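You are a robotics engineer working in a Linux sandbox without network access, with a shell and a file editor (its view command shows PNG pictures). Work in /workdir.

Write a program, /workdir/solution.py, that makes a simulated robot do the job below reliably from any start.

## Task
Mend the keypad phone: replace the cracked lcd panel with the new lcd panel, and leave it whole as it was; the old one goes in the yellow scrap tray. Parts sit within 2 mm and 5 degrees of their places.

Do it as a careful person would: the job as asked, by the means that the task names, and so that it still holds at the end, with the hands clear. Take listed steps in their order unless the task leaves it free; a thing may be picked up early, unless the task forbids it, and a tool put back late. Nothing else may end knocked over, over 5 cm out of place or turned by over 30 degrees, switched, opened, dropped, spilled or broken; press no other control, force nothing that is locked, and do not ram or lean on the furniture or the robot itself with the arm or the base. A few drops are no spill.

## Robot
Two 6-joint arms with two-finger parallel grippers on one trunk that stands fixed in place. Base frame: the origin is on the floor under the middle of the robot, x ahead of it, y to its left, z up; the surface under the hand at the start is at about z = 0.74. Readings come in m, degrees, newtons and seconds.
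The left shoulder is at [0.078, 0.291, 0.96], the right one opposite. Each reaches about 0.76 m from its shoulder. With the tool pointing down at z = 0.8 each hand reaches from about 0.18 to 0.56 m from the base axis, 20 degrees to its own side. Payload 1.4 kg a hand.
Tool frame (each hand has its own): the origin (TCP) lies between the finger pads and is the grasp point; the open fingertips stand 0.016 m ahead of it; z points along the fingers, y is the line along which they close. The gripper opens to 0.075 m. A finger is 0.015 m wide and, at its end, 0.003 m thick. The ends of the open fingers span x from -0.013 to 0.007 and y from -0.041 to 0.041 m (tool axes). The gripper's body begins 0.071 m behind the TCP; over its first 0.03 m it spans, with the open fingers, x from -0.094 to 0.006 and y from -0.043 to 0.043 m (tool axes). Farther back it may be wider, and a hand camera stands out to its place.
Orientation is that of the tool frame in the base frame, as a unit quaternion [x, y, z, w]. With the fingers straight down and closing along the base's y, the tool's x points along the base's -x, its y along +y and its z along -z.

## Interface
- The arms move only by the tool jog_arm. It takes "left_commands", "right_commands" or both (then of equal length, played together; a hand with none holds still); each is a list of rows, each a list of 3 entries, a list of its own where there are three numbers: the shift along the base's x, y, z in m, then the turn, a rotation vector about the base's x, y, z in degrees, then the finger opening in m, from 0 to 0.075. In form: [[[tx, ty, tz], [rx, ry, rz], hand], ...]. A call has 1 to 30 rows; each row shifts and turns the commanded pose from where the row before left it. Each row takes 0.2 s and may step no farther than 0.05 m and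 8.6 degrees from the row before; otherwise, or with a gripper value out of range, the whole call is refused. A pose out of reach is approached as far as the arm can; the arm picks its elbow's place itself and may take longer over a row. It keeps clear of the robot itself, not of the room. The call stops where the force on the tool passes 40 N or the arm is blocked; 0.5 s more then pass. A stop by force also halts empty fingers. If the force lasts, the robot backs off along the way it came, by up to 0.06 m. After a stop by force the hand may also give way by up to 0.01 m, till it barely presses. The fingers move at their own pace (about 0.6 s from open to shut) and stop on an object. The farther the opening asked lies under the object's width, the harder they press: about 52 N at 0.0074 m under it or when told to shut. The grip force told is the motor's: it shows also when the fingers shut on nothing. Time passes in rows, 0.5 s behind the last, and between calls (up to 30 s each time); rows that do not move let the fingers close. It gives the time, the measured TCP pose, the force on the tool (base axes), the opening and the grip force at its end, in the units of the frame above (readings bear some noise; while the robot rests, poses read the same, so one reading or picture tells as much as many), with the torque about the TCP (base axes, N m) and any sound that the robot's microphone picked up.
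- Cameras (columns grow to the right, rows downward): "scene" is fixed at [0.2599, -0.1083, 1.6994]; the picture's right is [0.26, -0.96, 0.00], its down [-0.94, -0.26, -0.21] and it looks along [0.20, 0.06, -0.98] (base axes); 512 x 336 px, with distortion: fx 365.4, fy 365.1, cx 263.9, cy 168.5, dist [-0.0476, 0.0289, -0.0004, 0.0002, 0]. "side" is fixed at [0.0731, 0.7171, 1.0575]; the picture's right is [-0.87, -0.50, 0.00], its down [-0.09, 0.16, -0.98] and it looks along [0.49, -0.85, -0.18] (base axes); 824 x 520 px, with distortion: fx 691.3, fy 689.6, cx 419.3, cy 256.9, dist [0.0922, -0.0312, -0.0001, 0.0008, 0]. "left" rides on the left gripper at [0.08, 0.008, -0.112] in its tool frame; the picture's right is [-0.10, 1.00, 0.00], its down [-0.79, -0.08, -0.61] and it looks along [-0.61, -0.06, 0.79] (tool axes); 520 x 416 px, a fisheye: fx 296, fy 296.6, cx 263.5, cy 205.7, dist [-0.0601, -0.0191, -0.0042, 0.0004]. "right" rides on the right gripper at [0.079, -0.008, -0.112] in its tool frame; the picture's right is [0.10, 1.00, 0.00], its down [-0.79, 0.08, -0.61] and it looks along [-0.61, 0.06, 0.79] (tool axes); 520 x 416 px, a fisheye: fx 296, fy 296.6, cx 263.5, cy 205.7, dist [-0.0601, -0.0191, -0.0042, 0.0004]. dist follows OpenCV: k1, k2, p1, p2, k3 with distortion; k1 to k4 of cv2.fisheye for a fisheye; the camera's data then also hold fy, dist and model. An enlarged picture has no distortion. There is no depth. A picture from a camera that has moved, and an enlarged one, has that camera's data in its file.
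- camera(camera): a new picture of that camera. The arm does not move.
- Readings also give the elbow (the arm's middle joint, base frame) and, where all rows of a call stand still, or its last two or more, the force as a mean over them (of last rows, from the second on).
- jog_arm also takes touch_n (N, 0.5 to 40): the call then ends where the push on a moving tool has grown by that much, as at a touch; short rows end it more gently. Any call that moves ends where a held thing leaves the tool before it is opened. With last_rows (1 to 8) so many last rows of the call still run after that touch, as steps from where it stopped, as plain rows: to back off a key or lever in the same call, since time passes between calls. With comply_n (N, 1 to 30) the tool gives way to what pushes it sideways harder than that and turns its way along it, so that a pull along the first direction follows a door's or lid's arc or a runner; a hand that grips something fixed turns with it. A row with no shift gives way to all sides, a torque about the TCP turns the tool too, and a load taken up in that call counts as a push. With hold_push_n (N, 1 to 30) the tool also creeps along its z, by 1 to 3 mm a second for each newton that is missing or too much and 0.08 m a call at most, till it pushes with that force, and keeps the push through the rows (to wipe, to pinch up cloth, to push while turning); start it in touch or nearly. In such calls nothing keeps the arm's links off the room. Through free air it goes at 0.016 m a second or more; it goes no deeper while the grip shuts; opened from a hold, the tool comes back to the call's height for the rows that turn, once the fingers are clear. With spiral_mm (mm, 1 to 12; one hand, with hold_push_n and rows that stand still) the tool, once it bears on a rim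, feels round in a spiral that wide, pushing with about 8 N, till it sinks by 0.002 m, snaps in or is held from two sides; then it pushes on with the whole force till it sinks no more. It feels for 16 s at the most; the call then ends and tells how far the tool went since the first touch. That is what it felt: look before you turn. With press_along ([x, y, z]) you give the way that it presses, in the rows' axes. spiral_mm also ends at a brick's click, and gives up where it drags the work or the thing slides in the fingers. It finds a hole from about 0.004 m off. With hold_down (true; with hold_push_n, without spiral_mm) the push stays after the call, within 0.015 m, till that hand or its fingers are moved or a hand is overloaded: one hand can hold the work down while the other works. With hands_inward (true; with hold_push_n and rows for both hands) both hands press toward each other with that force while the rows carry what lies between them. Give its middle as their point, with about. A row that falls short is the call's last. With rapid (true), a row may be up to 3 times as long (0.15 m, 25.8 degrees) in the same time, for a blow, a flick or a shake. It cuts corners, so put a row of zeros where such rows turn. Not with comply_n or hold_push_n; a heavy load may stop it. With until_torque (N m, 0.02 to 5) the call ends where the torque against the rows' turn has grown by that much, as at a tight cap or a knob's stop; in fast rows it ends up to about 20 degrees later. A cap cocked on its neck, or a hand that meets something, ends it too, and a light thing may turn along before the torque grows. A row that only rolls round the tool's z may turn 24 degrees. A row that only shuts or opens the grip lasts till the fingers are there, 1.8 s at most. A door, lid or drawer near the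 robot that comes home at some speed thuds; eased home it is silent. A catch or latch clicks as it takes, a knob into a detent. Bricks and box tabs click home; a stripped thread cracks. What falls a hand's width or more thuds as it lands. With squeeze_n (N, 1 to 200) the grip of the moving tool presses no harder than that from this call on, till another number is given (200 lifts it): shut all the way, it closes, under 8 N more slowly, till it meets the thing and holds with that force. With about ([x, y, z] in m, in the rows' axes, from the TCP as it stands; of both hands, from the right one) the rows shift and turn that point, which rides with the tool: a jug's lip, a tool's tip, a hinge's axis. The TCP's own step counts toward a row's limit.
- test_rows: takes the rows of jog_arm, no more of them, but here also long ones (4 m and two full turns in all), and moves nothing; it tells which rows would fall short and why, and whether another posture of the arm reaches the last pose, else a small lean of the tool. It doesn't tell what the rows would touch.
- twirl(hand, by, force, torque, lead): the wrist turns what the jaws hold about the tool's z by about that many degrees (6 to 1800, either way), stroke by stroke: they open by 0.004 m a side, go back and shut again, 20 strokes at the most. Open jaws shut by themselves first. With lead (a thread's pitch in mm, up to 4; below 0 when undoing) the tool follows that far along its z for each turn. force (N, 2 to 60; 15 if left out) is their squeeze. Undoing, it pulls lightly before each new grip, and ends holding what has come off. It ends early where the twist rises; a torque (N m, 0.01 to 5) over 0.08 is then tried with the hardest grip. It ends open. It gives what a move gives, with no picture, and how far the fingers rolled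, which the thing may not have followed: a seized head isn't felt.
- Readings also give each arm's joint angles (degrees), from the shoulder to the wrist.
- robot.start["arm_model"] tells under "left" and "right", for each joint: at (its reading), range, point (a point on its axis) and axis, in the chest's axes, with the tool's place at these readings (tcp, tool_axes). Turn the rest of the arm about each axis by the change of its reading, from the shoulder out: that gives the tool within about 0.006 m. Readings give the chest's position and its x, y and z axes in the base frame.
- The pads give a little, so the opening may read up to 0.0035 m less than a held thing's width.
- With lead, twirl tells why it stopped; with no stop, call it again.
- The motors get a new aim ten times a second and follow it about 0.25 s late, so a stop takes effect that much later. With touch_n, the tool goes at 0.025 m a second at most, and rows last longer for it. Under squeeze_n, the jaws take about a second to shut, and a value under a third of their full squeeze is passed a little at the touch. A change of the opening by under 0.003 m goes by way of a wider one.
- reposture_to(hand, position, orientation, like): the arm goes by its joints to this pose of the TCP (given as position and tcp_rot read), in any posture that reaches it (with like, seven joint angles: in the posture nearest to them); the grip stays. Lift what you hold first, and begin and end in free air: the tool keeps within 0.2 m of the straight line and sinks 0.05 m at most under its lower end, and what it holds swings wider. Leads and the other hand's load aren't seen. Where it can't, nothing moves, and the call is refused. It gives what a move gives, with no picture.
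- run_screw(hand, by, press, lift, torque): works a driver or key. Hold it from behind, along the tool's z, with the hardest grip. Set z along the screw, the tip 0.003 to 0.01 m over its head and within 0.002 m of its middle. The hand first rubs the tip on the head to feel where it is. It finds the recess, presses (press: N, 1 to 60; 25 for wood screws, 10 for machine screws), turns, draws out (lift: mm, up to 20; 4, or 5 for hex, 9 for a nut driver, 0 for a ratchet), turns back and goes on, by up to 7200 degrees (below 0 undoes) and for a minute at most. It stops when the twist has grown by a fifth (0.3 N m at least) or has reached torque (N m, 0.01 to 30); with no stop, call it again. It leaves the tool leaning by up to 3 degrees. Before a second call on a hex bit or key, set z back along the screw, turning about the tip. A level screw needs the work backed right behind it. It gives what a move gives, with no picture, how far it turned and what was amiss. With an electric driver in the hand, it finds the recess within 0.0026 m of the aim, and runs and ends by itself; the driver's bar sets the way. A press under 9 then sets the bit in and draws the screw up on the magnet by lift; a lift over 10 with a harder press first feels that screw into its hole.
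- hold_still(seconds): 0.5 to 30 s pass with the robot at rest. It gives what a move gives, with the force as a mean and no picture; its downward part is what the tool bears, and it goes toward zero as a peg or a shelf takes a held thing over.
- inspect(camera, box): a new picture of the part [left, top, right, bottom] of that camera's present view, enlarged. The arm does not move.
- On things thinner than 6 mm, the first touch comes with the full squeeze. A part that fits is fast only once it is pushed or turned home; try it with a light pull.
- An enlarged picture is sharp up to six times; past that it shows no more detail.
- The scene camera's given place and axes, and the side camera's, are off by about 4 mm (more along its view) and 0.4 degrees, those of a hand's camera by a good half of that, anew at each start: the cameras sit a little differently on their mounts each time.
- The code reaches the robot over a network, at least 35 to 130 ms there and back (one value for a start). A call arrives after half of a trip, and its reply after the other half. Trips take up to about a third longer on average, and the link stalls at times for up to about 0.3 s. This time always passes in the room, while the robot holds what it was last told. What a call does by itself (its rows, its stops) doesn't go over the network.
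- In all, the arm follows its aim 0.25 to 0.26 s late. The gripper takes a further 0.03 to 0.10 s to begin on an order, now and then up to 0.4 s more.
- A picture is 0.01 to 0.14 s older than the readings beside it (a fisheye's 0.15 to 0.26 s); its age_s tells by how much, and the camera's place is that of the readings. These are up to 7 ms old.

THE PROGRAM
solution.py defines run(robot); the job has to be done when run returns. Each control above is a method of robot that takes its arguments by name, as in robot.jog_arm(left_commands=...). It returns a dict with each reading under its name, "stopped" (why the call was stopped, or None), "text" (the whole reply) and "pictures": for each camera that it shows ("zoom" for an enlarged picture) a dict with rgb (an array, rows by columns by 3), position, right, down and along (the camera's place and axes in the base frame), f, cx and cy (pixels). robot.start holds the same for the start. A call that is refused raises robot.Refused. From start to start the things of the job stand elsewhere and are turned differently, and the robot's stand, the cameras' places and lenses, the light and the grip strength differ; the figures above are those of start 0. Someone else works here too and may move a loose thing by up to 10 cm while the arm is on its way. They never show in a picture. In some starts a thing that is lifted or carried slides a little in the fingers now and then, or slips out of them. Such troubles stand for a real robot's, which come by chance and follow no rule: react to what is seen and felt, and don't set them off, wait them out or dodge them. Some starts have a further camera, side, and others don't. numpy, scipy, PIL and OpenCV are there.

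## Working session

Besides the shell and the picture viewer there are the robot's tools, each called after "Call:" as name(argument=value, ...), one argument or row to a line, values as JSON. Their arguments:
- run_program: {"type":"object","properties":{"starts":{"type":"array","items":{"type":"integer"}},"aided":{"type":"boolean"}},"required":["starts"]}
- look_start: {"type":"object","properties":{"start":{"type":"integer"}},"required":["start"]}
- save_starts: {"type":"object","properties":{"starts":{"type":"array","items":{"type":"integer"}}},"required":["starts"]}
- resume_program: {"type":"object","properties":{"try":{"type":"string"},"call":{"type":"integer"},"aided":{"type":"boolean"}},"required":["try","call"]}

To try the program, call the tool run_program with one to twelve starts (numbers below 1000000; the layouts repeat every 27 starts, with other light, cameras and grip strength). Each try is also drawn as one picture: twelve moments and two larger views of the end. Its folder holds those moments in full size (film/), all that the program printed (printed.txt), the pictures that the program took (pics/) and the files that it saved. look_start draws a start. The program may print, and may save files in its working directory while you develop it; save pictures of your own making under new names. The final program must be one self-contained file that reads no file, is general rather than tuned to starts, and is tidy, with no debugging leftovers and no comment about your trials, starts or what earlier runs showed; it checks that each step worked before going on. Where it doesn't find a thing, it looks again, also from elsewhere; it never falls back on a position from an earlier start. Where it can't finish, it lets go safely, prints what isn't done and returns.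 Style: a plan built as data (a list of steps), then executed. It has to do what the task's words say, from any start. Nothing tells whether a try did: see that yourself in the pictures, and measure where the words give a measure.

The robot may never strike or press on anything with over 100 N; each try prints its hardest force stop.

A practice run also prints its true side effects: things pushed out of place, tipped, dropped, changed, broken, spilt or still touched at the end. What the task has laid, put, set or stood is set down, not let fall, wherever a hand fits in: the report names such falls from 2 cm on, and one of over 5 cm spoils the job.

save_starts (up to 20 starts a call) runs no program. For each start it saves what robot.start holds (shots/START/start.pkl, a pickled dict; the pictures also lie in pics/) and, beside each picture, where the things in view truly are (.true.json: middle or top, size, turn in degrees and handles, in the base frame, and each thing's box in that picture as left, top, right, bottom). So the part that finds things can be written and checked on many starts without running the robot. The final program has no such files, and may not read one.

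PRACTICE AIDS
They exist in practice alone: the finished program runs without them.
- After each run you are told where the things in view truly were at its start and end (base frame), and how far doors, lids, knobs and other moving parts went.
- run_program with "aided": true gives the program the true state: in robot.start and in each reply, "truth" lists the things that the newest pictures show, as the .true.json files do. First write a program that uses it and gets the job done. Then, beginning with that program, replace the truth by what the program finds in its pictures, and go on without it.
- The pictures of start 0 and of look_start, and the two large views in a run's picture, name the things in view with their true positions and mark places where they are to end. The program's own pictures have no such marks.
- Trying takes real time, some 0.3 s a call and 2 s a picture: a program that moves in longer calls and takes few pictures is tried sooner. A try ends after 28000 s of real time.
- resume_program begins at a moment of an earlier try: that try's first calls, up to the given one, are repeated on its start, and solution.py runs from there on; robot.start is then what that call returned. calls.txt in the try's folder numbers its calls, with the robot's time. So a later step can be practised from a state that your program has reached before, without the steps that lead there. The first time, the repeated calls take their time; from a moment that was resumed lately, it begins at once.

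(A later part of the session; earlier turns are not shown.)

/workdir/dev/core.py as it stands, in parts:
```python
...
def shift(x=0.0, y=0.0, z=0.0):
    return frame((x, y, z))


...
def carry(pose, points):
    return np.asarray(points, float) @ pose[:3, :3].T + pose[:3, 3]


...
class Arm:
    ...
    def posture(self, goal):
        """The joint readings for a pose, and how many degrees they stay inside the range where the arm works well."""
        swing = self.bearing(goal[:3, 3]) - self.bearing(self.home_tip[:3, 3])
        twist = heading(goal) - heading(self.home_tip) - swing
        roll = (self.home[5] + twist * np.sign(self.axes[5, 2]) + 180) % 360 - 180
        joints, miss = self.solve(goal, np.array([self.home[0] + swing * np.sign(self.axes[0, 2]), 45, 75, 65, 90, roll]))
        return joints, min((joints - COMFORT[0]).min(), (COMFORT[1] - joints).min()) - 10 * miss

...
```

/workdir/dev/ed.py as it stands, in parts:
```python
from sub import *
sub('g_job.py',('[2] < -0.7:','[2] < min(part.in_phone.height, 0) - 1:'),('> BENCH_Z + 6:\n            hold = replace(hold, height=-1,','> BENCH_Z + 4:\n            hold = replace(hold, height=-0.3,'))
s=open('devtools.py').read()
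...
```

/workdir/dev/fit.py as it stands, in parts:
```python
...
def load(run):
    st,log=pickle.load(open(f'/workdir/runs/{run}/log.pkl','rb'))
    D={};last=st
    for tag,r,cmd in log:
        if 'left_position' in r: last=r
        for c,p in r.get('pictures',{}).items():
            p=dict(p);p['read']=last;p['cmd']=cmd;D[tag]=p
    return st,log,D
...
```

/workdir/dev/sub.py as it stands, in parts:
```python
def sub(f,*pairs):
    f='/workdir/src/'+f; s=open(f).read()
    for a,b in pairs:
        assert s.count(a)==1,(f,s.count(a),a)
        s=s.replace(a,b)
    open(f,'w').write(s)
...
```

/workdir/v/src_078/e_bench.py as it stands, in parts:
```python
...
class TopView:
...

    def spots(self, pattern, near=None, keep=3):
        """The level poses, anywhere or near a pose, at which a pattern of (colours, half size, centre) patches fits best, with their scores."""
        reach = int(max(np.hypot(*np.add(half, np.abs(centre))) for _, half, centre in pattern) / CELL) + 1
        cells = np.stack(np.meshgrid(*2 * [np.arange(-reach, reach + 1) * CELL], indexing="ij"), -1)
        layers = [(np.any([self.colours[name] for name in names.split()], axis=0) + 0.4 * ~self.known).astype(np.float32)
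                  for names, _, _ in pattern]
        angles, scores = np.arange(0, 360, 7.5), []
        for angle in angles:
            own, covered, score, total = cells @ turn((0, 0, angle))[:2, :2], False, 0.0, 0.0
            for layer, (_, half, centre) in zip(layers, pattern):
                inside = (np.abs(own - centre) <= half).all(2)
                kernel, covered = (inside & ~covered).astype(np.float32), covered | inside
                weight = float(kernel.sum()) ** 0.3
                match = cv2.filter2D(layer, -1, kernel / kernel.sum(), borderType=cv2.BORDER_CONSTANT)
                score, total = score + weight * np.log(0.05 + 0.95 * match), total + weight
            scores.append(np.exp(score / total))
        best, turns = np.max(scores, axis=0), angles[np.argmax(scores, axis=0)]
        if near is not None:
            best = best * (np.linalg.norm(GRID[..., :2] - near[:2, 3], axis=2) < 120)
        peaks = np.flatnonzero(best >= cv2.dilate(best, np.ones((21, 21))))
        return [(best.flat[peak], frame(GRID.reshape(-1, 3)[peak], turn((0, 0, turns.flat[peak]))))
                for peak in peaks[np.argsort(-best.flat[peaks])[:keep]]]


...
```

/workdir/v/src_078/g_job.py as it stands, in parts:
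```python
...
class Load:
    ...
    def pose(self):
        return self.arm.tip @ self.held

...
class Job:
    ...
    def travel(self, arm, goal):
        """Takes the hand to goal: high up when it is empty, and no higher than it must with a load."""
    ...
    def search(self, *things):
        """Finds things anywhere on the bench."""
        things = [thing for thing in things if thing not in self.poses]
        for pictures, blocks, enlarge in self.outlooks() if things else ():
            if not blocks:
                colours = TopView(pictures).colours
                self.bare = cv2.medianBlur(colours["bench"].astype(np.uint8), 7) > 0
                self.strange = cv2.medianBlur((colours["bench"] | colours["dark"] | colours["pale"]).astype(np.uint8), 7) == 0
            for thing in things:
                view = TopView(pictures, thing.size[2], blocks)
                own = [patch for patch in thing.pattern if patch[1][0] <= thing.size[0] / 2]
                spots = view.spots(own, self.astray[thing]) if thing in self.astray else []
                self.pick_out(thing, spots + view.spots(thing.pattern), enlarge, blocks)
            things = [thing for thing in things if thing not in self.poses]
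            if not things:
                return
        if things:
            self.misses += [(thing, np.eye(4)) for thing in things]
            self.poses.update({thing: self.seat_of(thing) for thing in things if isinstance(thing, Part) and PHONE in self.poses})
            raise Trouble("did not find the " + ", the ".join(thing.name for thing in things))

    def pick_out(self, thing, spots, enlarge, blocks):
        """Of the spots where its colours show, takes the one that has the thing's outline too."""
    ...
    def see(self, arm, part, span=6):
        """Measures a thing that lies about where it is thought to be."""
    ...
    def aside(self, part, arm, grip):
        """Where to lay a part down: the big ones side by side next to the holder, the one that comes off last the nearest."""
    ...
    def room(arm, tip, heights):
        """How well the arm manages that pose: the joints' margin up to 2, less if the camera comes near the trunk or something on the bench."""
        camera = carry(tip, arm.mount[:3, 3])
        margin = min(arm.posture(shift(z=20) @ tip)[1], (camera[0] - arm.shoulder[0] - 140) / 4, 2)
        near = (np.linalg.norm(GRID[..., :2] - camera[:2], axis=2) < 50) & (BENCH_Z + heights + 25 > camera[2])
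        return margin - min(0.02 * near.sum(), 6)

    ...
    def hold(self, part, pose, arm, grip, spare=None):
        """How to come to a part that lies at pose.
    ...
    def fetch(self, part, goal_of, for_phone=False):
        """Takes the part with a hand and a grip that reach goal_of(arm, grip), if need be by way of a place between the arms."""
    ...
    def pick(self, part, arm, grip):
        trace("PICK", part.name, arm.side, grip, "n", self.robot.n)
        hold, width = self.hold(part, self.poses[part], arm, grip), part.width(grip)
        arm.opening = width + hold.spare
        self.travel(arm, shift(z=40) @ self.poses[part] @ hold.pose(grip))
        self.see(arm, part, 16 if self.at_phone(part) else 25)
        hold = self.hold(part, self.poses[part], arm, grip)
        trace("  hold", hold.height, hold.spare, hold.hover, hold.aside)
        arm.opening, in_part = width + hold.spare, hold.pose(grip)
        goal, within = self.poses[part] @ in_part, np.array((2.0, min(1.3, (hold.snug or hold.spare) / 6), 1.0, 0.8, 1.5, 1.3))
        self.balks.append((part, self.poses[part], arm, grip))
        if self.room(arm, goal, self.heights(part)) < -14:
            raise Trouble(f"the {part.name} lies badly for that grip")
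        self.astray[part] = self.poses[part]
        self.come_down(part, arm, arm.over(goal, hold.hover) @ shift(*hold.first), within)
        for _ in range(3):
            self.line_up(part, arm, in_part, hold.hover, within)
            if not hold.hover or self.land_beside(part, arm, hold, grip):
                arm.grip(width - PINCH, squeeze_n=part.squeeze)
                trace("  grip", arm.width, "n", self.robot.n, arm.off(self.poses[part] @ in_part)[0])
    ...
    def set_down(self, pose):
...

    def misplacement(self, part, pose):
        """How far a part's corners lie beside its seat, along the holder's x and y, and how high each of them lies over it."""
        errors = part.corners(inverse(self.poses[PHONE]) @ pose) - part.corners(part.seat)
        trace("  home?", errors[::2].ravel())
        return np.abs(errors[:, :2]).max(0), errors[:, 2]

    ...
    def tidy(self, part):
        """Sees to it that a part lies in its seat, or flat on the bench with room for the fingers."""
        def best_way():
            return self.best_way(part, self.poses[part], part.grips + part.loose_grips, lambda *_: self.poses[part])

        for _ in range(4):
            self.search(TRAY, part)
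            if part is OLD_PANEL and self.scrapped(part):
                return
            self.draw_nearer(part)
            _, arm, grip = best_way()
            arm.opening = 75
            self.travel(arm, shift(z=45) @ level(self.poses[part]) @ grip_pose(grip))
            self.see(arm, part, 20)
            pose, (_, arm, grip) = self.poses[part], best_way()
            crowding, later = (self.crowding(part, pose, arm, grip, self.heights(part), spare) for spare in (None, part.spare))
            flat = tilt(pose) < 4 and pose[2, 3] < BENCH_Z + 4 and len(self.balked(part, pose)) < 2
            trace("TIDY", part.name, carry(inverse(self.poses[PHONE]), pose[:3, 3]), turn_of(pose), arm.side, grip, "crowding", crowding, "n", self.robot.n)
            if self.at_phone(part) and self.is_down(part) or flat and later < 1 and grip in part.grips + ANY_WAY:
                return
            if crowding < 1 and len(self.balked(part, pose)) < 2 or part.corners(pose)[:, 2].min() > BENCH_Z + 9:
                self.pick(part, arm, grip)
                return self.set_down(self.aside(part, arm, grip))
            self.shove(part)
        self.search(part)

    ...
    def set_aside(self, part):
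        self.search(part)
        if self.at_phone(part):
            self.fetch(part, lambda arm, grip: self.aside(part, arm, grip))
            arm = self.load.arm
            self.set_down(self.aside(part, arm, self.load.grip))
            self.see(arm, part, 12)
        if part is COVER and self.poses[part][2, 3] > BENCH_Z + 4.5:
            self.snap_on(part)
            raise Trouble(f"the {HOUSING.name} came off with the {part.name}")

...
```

```bash
cd /workdir && grep -a "DROPPED\|^TIDY\|^SHOVE\|^relay\|^SET DOWN" runs/079_start101/trace.txt | cut -c1-160; echo; for s in 100 102 103 104 105 106 107; do grep -a "DROPPED\|^TIDY\|^SHOVE" runs/079_start$s/trace.txt | cut -c1-130; echo; done
```

```text
SET DOWN cover [314.00 164.00 740.00] n 32
DROPPED cover 0.99 [-202.81  112.78   27.38] n 34
TIDY cover [-189.54  108.60   -1.39] [ 0.85  0.52 -0.37] left (270, 0) crowding 0 n 45
SET DOWN rear housing [422.00  96.00 740.00] n 59
SET DOWN board [338.00  20.00 740.00] n 85
relay 1.95 1.95 [272.00  22.00 740.00] -90.0 left (270, 9) right (90, 0)
SET DOWN cracked panel [272.00  22.00 740.00] n 110

DROPPED new panel 0.72 [-22.49 -45.83  43.58] n 169
TIDY new panel [-54.90 -72.34   3.63] [-0.05  0.04 -5.03] left (180, -15) crowding 0 n 180
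DROPPED cover 0.6 [-77.52  53.81  48.65] n 349
TIDY cover [-116.98   79.04   -0.47] [ 0.42 -0.18  0.49] left (270, 0) crowding 0 n 360

DROPPED cover 0.52 [-114.64   69.61   42.31] n 41
TIDY cover [-94.94  50.54  15.95] [-10.01  11.96   3.44] left (270, 0) crowding 0 n 52
DROPPED board 0.75 [-171.20 -125.46   42.49] n 133
TIDY board [-138.21 -114.90    2.53] [  0.05  -0.23 -77.46] left (270, 0, -2) crowding 19.55 n 144
SHOVE board 1.6 left [-11.87 -67.40   0.00] 90.0 [1.00 0.04 0.00] n 144
TIDY board [ -82.29 -110.30    0.69] [ -0.51   0.16 -77.32] right (270, 0, -2) crowding 0 n 160
DROPPED new panel 0.43 [ -98.90 -102.60   43.25] n 233
TIDY new panel [-133.39 -118.39    7.86] [  3.79 -10.41 -17.90] left (90, 0) crowding 0 n 244
DROPPED rear housing 0.52 [-47.27 101.18  46.39] n 412
TIDY rear housing [-72.93 132.80   3.01] [ 3.90 -6.50 -0.44] left (270, 0) crowding 0 n 423
TIDY rear housing [-152.72   79.37   -2.24] [0.43 0.54 2.44] left (270, 0) crowding 0 n 475

DROPPED board 0.58 [-69.93 -92.86  46.52] n 83
TIDY board [-48.54 -57.73   5.59] [  0.30 -12.23  -2.31] left (270, 10, -8) crowding 1.21 n 95
SHOVE board -1.17 left [ 0.00 67.40  0.00] -90.0 [-0.04 -1.00  0.00] n 95
TIDY board [-55.77 -98.69   4.96] [  0.64 -10.14  -3.30] left (270, 10, -8) crowding 0 n 111
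DROPPED cracked panel 0.18 [-41.83 -24.74  46.35] n 153
TIDY cracked panel [ -1.35 -23.51  26.51] [ 0.22  2.57 -0.12] left (270, 5) crowding 0 n 178
DROPPED new panel 0.86 [-13.84 -41.49  47.66] n 314
TIDY new panel [-50.96 -69.55   4.29] [  0.42 -11.62  -6.19] left (270, 5) crowding 0 n 325
DROPPED rear housing 0.7 [-22.41  53.11  49.15] n 423
TIDY rear housing [-43.55  88.87  17.14] [ -0.05 -24.41  -0.73] left (270, 0) crowding 0 n 440

DROPPED rear housing 0.29 [-50.09  24.75  48.63] n 54

DROPPED rear housing 0.05 [-6.49  8.25 54.72] n 57
TIDY rear housing [-6.76  2.60 28.78] [-1.86 -6.99 -3.67] left (270, 0) crowding 0 n 68
DROPPED cracked panel 0.17 [-35.82 -46.08  47.08] n 132
TIDY cracked panel [  3.95 -23.51  26.95] [ 0.32 -3.87 -1.53] left (270, 5) crowding 0 n 144
DROPPED cover 0.86 [-14.19   8.66  50.60] n 309
TIDY cover [-77.46  25.86   0.15] [ 0.30 -0.04  0.45] left (270, 0) crowding 0 n 382
TIDY cover [-223.28  118.21   -1.45] [-1.04 -0.21 -0.53] left (270, 0) crowding 0 n 479
TIDY cover [-222.25  119.03   -1.53] [-1.02 -0.07 -0.36] left (270, 0) crowding 0 n 585
TIDY cover [-223.21  118.18   -1.31] [-1.14 -0.23 -0.76] left (270, 0) crowding 0 n 686

DROPPED rear housing 0.3 [-39.06  25.24  49.61] n 54

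DROPPED cover 0.66 [-136.74   88.92   23.08] n 34
TIDY cover [-115.09   76.94    6.04] [0.42 0.41 0.04] left (270, 0) crowding 0 n 45
DROPPED board 0.49 [-49.79  30.80  45.05] n 146
```

```bash
cd /workdir/dev && grep -a -A8 "^relay" ../runs/079_start101/trace.txt | cut -c1-150 | head -30; python3 lg.py 079_start101 116 126 | cut -c1-260; sed -n 76,82p ../src/a_geom.py; grep -al "robot's body" ../runs/*/trace.txt
```

```text
relay 1.95 1.95 [272.00  22.00 740.00] -90.0 left (270, 9) right (90, 0)
PICK cracked panel left (270, 9) n 95
  sync left 0.93 229 [ 0.12  2.11 -1.65  0.17  0.16  0.11]
  see cracked panel 0.96 81 moved [-0.02  0.05  0.05  0.12 -0.16 -0.01] at [538.90  19.64 765.50] tilt 0.2 seat [-0.02  0.05  0.05  0.12 -0.16 -0.01]
  hold 0 9 5 0.0
  sync left 0.96 138 [-0.01  0.37 -0.07 -0.10  0.07 -0.01]
  see cracked panel 0.98 82 moved [-0.04  0.01  0.17 -0.10  0.15 -0.00] at [538.86  19.65 765.67] tilt 0.02 seat [-0.06  0.06  0.22  0.02 -0.01 -0.02]
   land 5 5 z 766.06 ahead [ 0.13  3.03  0.89 -0.61  0.29  0.09] lag 1.81 push 1.88 F [-6.6, 3.9, 5.5]
  sync left 0.98 129 [ 0.22 -0.44  1.79 -0.05 -0.13  0.04]
116 jog_arm left 2 t 166.7 [0.2633, 0.0192, 0.7589] [46.3, 44.0, 0.0, 98.9, 42.3, 83.0, 38.3] aim [46.42 44.48 98.40 42.44 82.97 38.34] F [-1.1, 0.9, 0.4] w 0.0339  []
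117 jog_arm left 1 t 167.9 [0.2634, 0.0191, 0.759] [46.3, 44.0, 0.0, 98.9, 42.3, 83.0, 38.3] aim [46.42 44.48 98.40 42.44 82.97 38.34] F [-1.1, -0.2, 0.8] w 0.0442  []
118 jog_arm left 9 t 170.4 [0.2622, 0.0199, 0.788] [46.3, 40.3, 0.0, 97.8, 47.4, 83.0, 38.2] aim [46.42 39.84 97.15 47.59 82.97 38.33] F [0.8, -0.2, -0.2] w 0.0442  []
119 jog_arm left 17 t 174.4 [0.1914, 0.4708, 0.9613] [-50.7, -4.8, 0.0, 113.1, 69.4, 90.1, -8.2] aim [-50.59  -4.95 113.76  69.22  89.95  -8.59] F [1.5, 1.5, 1.3] w 0.0442  []
120 jog_arm right 21 t 178.7 [0.2545, 0.0136, 0.8126] [63.8, 27.8, 0.0, 109.5, 43.2, 88.3, -111.1] aim [  63.52   29.78  111.30   37.76   89.36 -111.11] F [-0.6, 0.2, 1.2] w 0.0489  [('right hand out of reach, approached as far as the arm can', "row 19 (row 19
121 reposture_to left 0 t 179.5 [0.1913, 0.4706, 0.9614] [-50.7, -4.8, 0.0, 113.1, 69.5, 90.1, -8.1] aim [-50.58  -5.57 112.76  69.55  90.03  -8.25] F [0.6, 0.9, -0.7] w 0.0442  []
122 reposture_to right 0 t 180.3 [0.2555, 0.0159, 0.8133] [63.8, 27.7, 0.0, 109.5, 42.6, 88.2, -111.1] aim [  63.74   27.37  109.28   43.35   88.13 -111.12] F [0.3, 0.4, -0.4] w 0.0489  []
123 jog_arm right 1 t 181.2 [0.2554, 0.0159, 0.8133] [63.8, 27.7, 0.0, 109.5, 42.7, 88.2, -111.1] aim [  63.74   27.37  109.28   43.35   88.13 -111.12] F [0.9, 0.4, -1.6] w 0.0569  []
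124 jog_arm right 4 t 182.6 [0.2551, 0.0162, 0.8131] [63.9, 27.7, 0.0, 109.5, 42.6, 88.2, -111.1] aim [  63.74   27.91  109.27   42.84   88.05 -111.14] F [0.6, 0.1, 0.3] w 0.0569  []
125 jog_arm right 8 t 184.9 [0.2558, 0.0082, 0.8052] [63.5, 28.3, 0.0, 110.8, 41.8, 89.0, -111.1] aim [  63.52   29.78  111.30   37.76   89.36 -111.11] F [-0.9, -0.1, 0.9] w 0.049  [('right hand out of reach, approached as far as the arm can', "row 6 (row 6: t
126 reposture_to left 0 t 185.7 [0.1914, 0.4707, 0.9617] [-50.7, -4.8, 0.0, 113.0, 69.5, 90.1, -8.1] aim [-50.58  -5.57 112.74  69.62  90.03  -8.16] F [0.9, 0.2, -1.0] w 0.0442  []


def pointing(place, azimuth, lean):
    """Fingers down, the tool's x toward azimuth, the fingertips tipped that way by lean."""
    return frame(place, turn((0, 0, azimuth)) @ np.diag([1.0, -1, -1]) @ turn((0, lean, 0)))


../runs/030_start6/trace.txt
../runs/032_start21/trace.txt
../runs/033_start21/trace.txt
../runs/046_start0/trace.txt
../runs/079_start101/trace.txt
```

View /workdir/runs/079_start101/film.png

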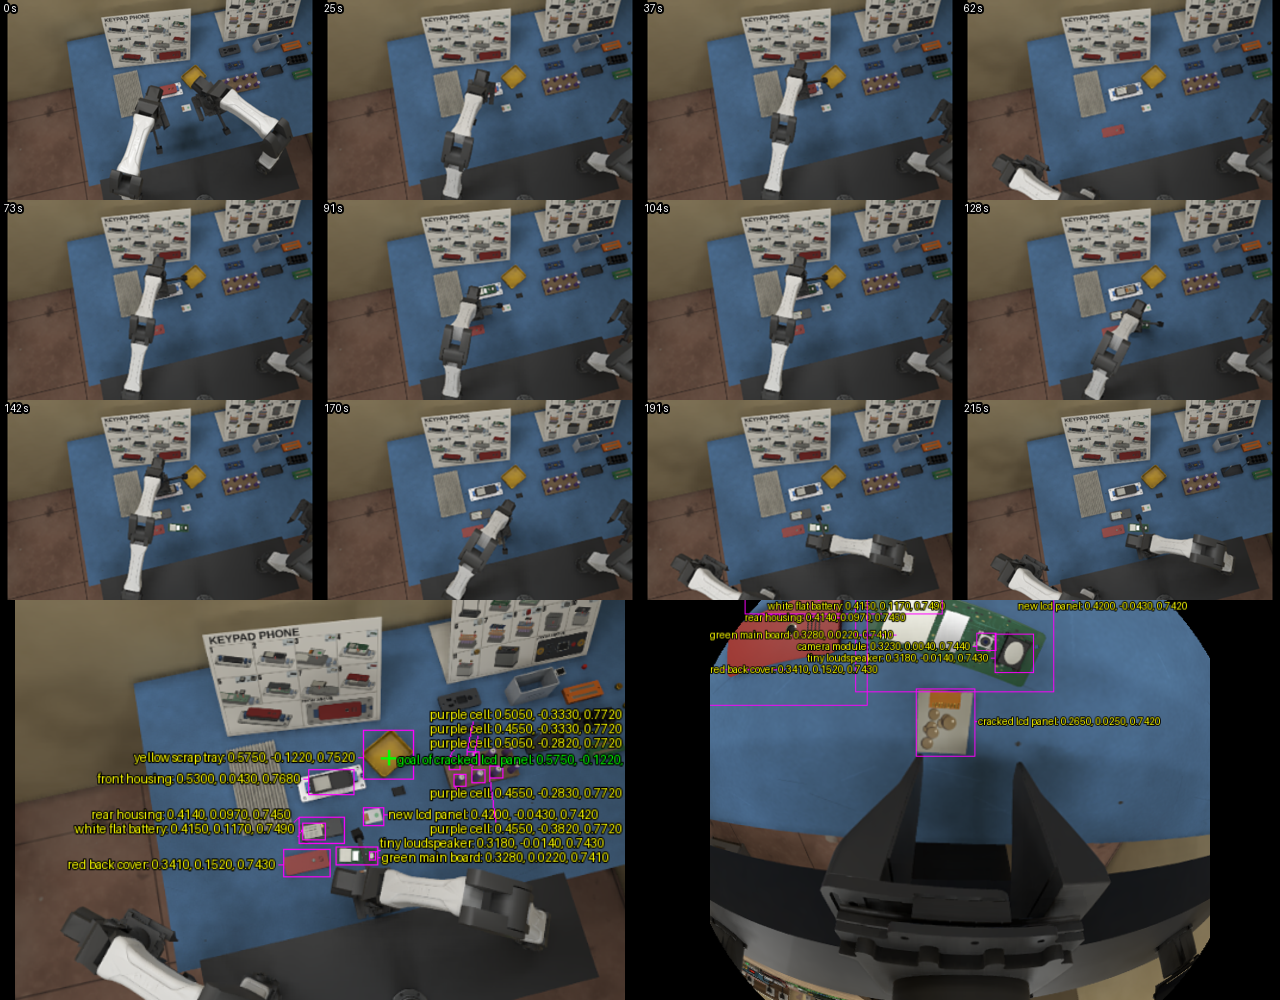

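```bash
cd /workdir && python3 - <<'E'
import sys; sys.path.insert(0,'dev')
from sub import *
sub('g_job.py',
('''less if the camera comes near the trunk or something on the bench."""
        camera = carry(tip, arm.mount[:3, 3])
        margin = min(arm.posture(shift(z=20) @ tip)[1], (camera[0] - arm.shoulder[0] - 140) / 4, 2)
''','''less if the hand comes near the trunk or its camera near something on the bench."""
        camera, heel = carry(tip, np.array([arm.mount[:3, 3], (-94, 0, -100)]))
        margin = min(arm.posture(shift(z=20) @ tip)[1], (min(camera[0], heel[0]) - arm.shoulder[0] - 140) / 4, 2)
'''),
('''        arm.opening = width + hold.spare
        self.travel(arm, shift(z=40) @ self.poses[part] @ hold.pose(grip))
''','''        arm.opening = width + hold.spare
        self.balks.append((part, self.poses[part], arm, grip))
        self.travel(arm, shift(z=40) @ self.poses[part] @ hold.pose(grip))
'''),
('''        self.balks.append((part, self.poses[part], arm, grip))
        if self.room(''','''        self.balks[-1] = (part, self.poses[part], arm, grip)
        if self.room('''),
)
E
grep -a -v "^  sync" runs/079_start104/trace.txt | awk '/^DROPPED/{p=1} p' | cut -c1-130 | awk '/^search/{s=$0; next} /^  outline/{if($2>0.55)print s, $0; next} {print}' | head -70
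```

```text
DROPPED rear housing 0.29 [-50.09  24.75  48.63] n 54
TROUBLE take off the rear housing dropped on purpose n 54
search rear housing 0.62 [522.00 128.00 740.00] -7.5   outline 0.57 [530.82 128.05 729.35] 0.14 0.94
search rear housing 0.59 [484.00 270.00 740.00] -90.0   outline 0.57 [489.59 269.56 734.84] -91.67 4.51
search rear housing 0.62 [442.00 144.00 740.00] 0.0   outline 0.72 [416.69 156.18 761.36] 2.63 2.82
search rear housing 0.59 [448.00 300.00 740.00] -172.5   outline 0.57 [440.83 314.76 739.43] -179.95 4.73
search rear housing 0.58 [480.00 286.00 740.00] -90.0   outline 0.92 [460.27 298.67 772.81] -91.15 21.79
search rear housing 0.54 [612.00 278.00 740.00] 97.5   outline 0.65 [575.73 287.20 766.29] 86.96 21.48
search rear housing 0.6 [448.00 180.00 740.00] -7.5   outline 0.56 [445.23 144.07 766.48] -3.01 4.04
search rear housing 0.59 [448.00 178.00 740.00] -7.5   outline 0.62 [466.12 201.97 732.51] 2.21 4.85
search rear housing 0.59 [424.00 158.00 740.00] 22.5   outline 0.57 [427.49 118.26 751.51] -3.52 7.65
search rear housing 0.43 [494.00 256.00 740.00] 0.0   outline 0.65 [502.78 218.66 752.39] -3.17 19.35
search rear housing 0.55 [500.00 138.00 740.00] 0.0   outline 0.57 [492.14 135.41 741.92] 0.74 1.24
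search rear housing 0.54 [374.00  38.00 740.00] 165.0   outline 0.57 [382.07  50.16 730.89] 162.82 2.57
TROUBLE take off the rear housing did not find the rear housing n 133
  poor 0.52 [519.85 130.47 760.32]
  wide 0.7 125 [520.33 128.68 757.45]
  see rear housing 0.7 125 moved [ 0.15  0.08 -9.55  1.89 -0.44 -0.03] at [520.33 128.68 757.45] tilt 1.94 seat [ 0.15  0.08 -9.55
TROUBLE take off the rear housing the rear housing is not where it was n 139
search rear housing 0.62 [522.00 128.00 740.00] -7.5   outline 0.59 [531.47 128.20 727.47] 0.19 1.11
search rear housing 0.57 [484.00 268.00 740.00] -90.0   outline 0.6 [502.72 272.13 727.47] -92.74 5.3
search rear housing 0.6 [544.00 136.00 740.00] -112.5   outline 0.63 [552.50 138.21 728.31] -94.31 7.73
search rear housing 0.57 [452.00 140.00 740.00] -150.0   outline 0.65 [424.75 148.43 753.20] -174.5 6.73
search rear housing 0.61 [442.00 146.00 740.00] -172.5   outline 0.63 [438.70 137.06 738.85] -176.41 3.31
search rear housing 0.59 [482.00 358.00 740.00] -90.0   outline 0.73 [464.31 349.03 761.58] -87.1 7.9
search rear housing 0.58 [686.00  82.00 740.00] -15.0   outline 0.72 [674.09  74.51 740.86] -12.69 14.53
search rear housing 0.54 [612.00 282.00 740.00] 90.0   outline 0.72 [608.55 284.36 752.04] 89.8 13.5
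search rear housing 0.53 [514.00 170.00 740.00] 0.0   outline 0.57 [485.42  90.64 791.87] -0.03 0.72
search rear housing 0.57 [500.00 136.00 740.00] -7.5   outline 0.57 [490.65 137.09 743.81] 1.66 5.06
search rear housing 0.43 [492.00 264.00 740.00] 0.0   outline 0.63 [490.10 233.76 752.33] 25.12 0.36
search rear housing 0.55 [500.00 136.00 740.00] 0.0   outline 0.56 [485.77 128.92 747.06] 0.08 0.5
search rear housing 0.5 [438.00   0.00 740.00] 127.5   outline 0.6 [429.73  17.57 760.43] 145.18 27.64
TROUBLE take off the rear housing did not find the rear housing n 217
  poor 0.65 [520.32 128.12 758.29]
  wide 0.65 123 [520.23 128.25 758.07]
  see rear housing 0.65 123 moved [ 0.04 -0.36 -8.93  1.78  0.19  0.10] at [520.23 128.25 758.07] tilt 1.79 seat [ 0.04 -0.36 -8.9
TROUBLE take off the rear housing the rear housing is not where it was n 223
search rear housing 0.61 [522.00 128.00 740.00] -7.5   outline 0.59 [531.61 128.21 727.08] 0.14 1.01
search rear housing 0.57 [ 482.00 -184.00  740.00] -90.0   outline 0.56 [ 482.38 -213.28  714.67] -68.44 13.63
search rear housing 0.57 [484.00 272.00 740.00] 90.0   outline 0.72 [510.01 286.65 703.21] 88.08 8.44
  poor 0.5 [479.69 282.52 745.18]
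  wide 0.58 75 [477.83 279.43 768.09]
  see rear housing 0.58 75 moved [  5.68  11.83  28.09 -17.95   0.58   1.58] at [477.83 279.43 768.09] tilt 17.96 seat 
TROUBLE take off the rear housing the rear housing is not where it was n 255
search rear housing 0.62 [522.00 128.00 740.00] -7.5   outline 0.59 [531.58 128.21 727.15] 0.18 1.09
  poor 0.21 [ 479.86 -150.47  736.30]
  wide 0.21 39 [ 481.68 -137.99  727.56]
  see rear housing 0.21 39 moved [ 10.46  33.83 -12.44  17.74  -1.94   7.85] at [ 481.68 -137.99  727.56] tilt 17.84 seat 
TROUBLE take off the rear housing the rear housing is not where it was n 280
GAVE UP
```

```bash
cd /workdir && python3 - <<'E'
import sys; sys.path.insert(0,'dev')
from sub import *
sub('g_job.py',
('''                spots = view.spots(own, self.astray[thing]) if thing in self.astray else []
                self.pick_out(thing, spots + view.spots(thing.pattern), enlarge, blocks)
''','''                lost_at = self.astray.get(thing)
                spots = view.spots(thing.pattern) if lost_at is None else view.spots(own, lost_at, 120) + view.spots(thing.pattern, lost_at, 220)
                self.pick_out(thing, spots, enlarge, blocks)
'''),
('''                return self.set_down(self.aside(part, arm, grip))
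''','''                return self.lay_aside()
'''),
('''            self.fetch(part, lambda arm, grip: self.aside(part, arm, grip))
            arm = self.load.arm
            self.set_down(self.aside(part, arm, self.load.grip))
            self.see(arm, part, 12)
''','''            self.fetch(part, lambda arm, grip: self.aside(part, arm, grip))
            self.lay_aside()
'''),
('''    def misplacement(self''','''    def lay_aside(self):
        arm, part = self.load.arm, self.load.part
        self.set_down(self.aside(part, arm, self.load.grip))
        self.see(arm, part, 12)

    def misplacement(self'''),
)
sub('e_bench.py',
("def spots(self, pattern, near=None, keep=3):","def spots(self, pattern, near=None, radius=0, keep=3):"),
("near[:2, 3], axis=2) < 120)","near[:2, 3], axis=2) < radius)"))
E
./mk.sh dev/ehead.py dev/all.py
```

```text
(no output)
```

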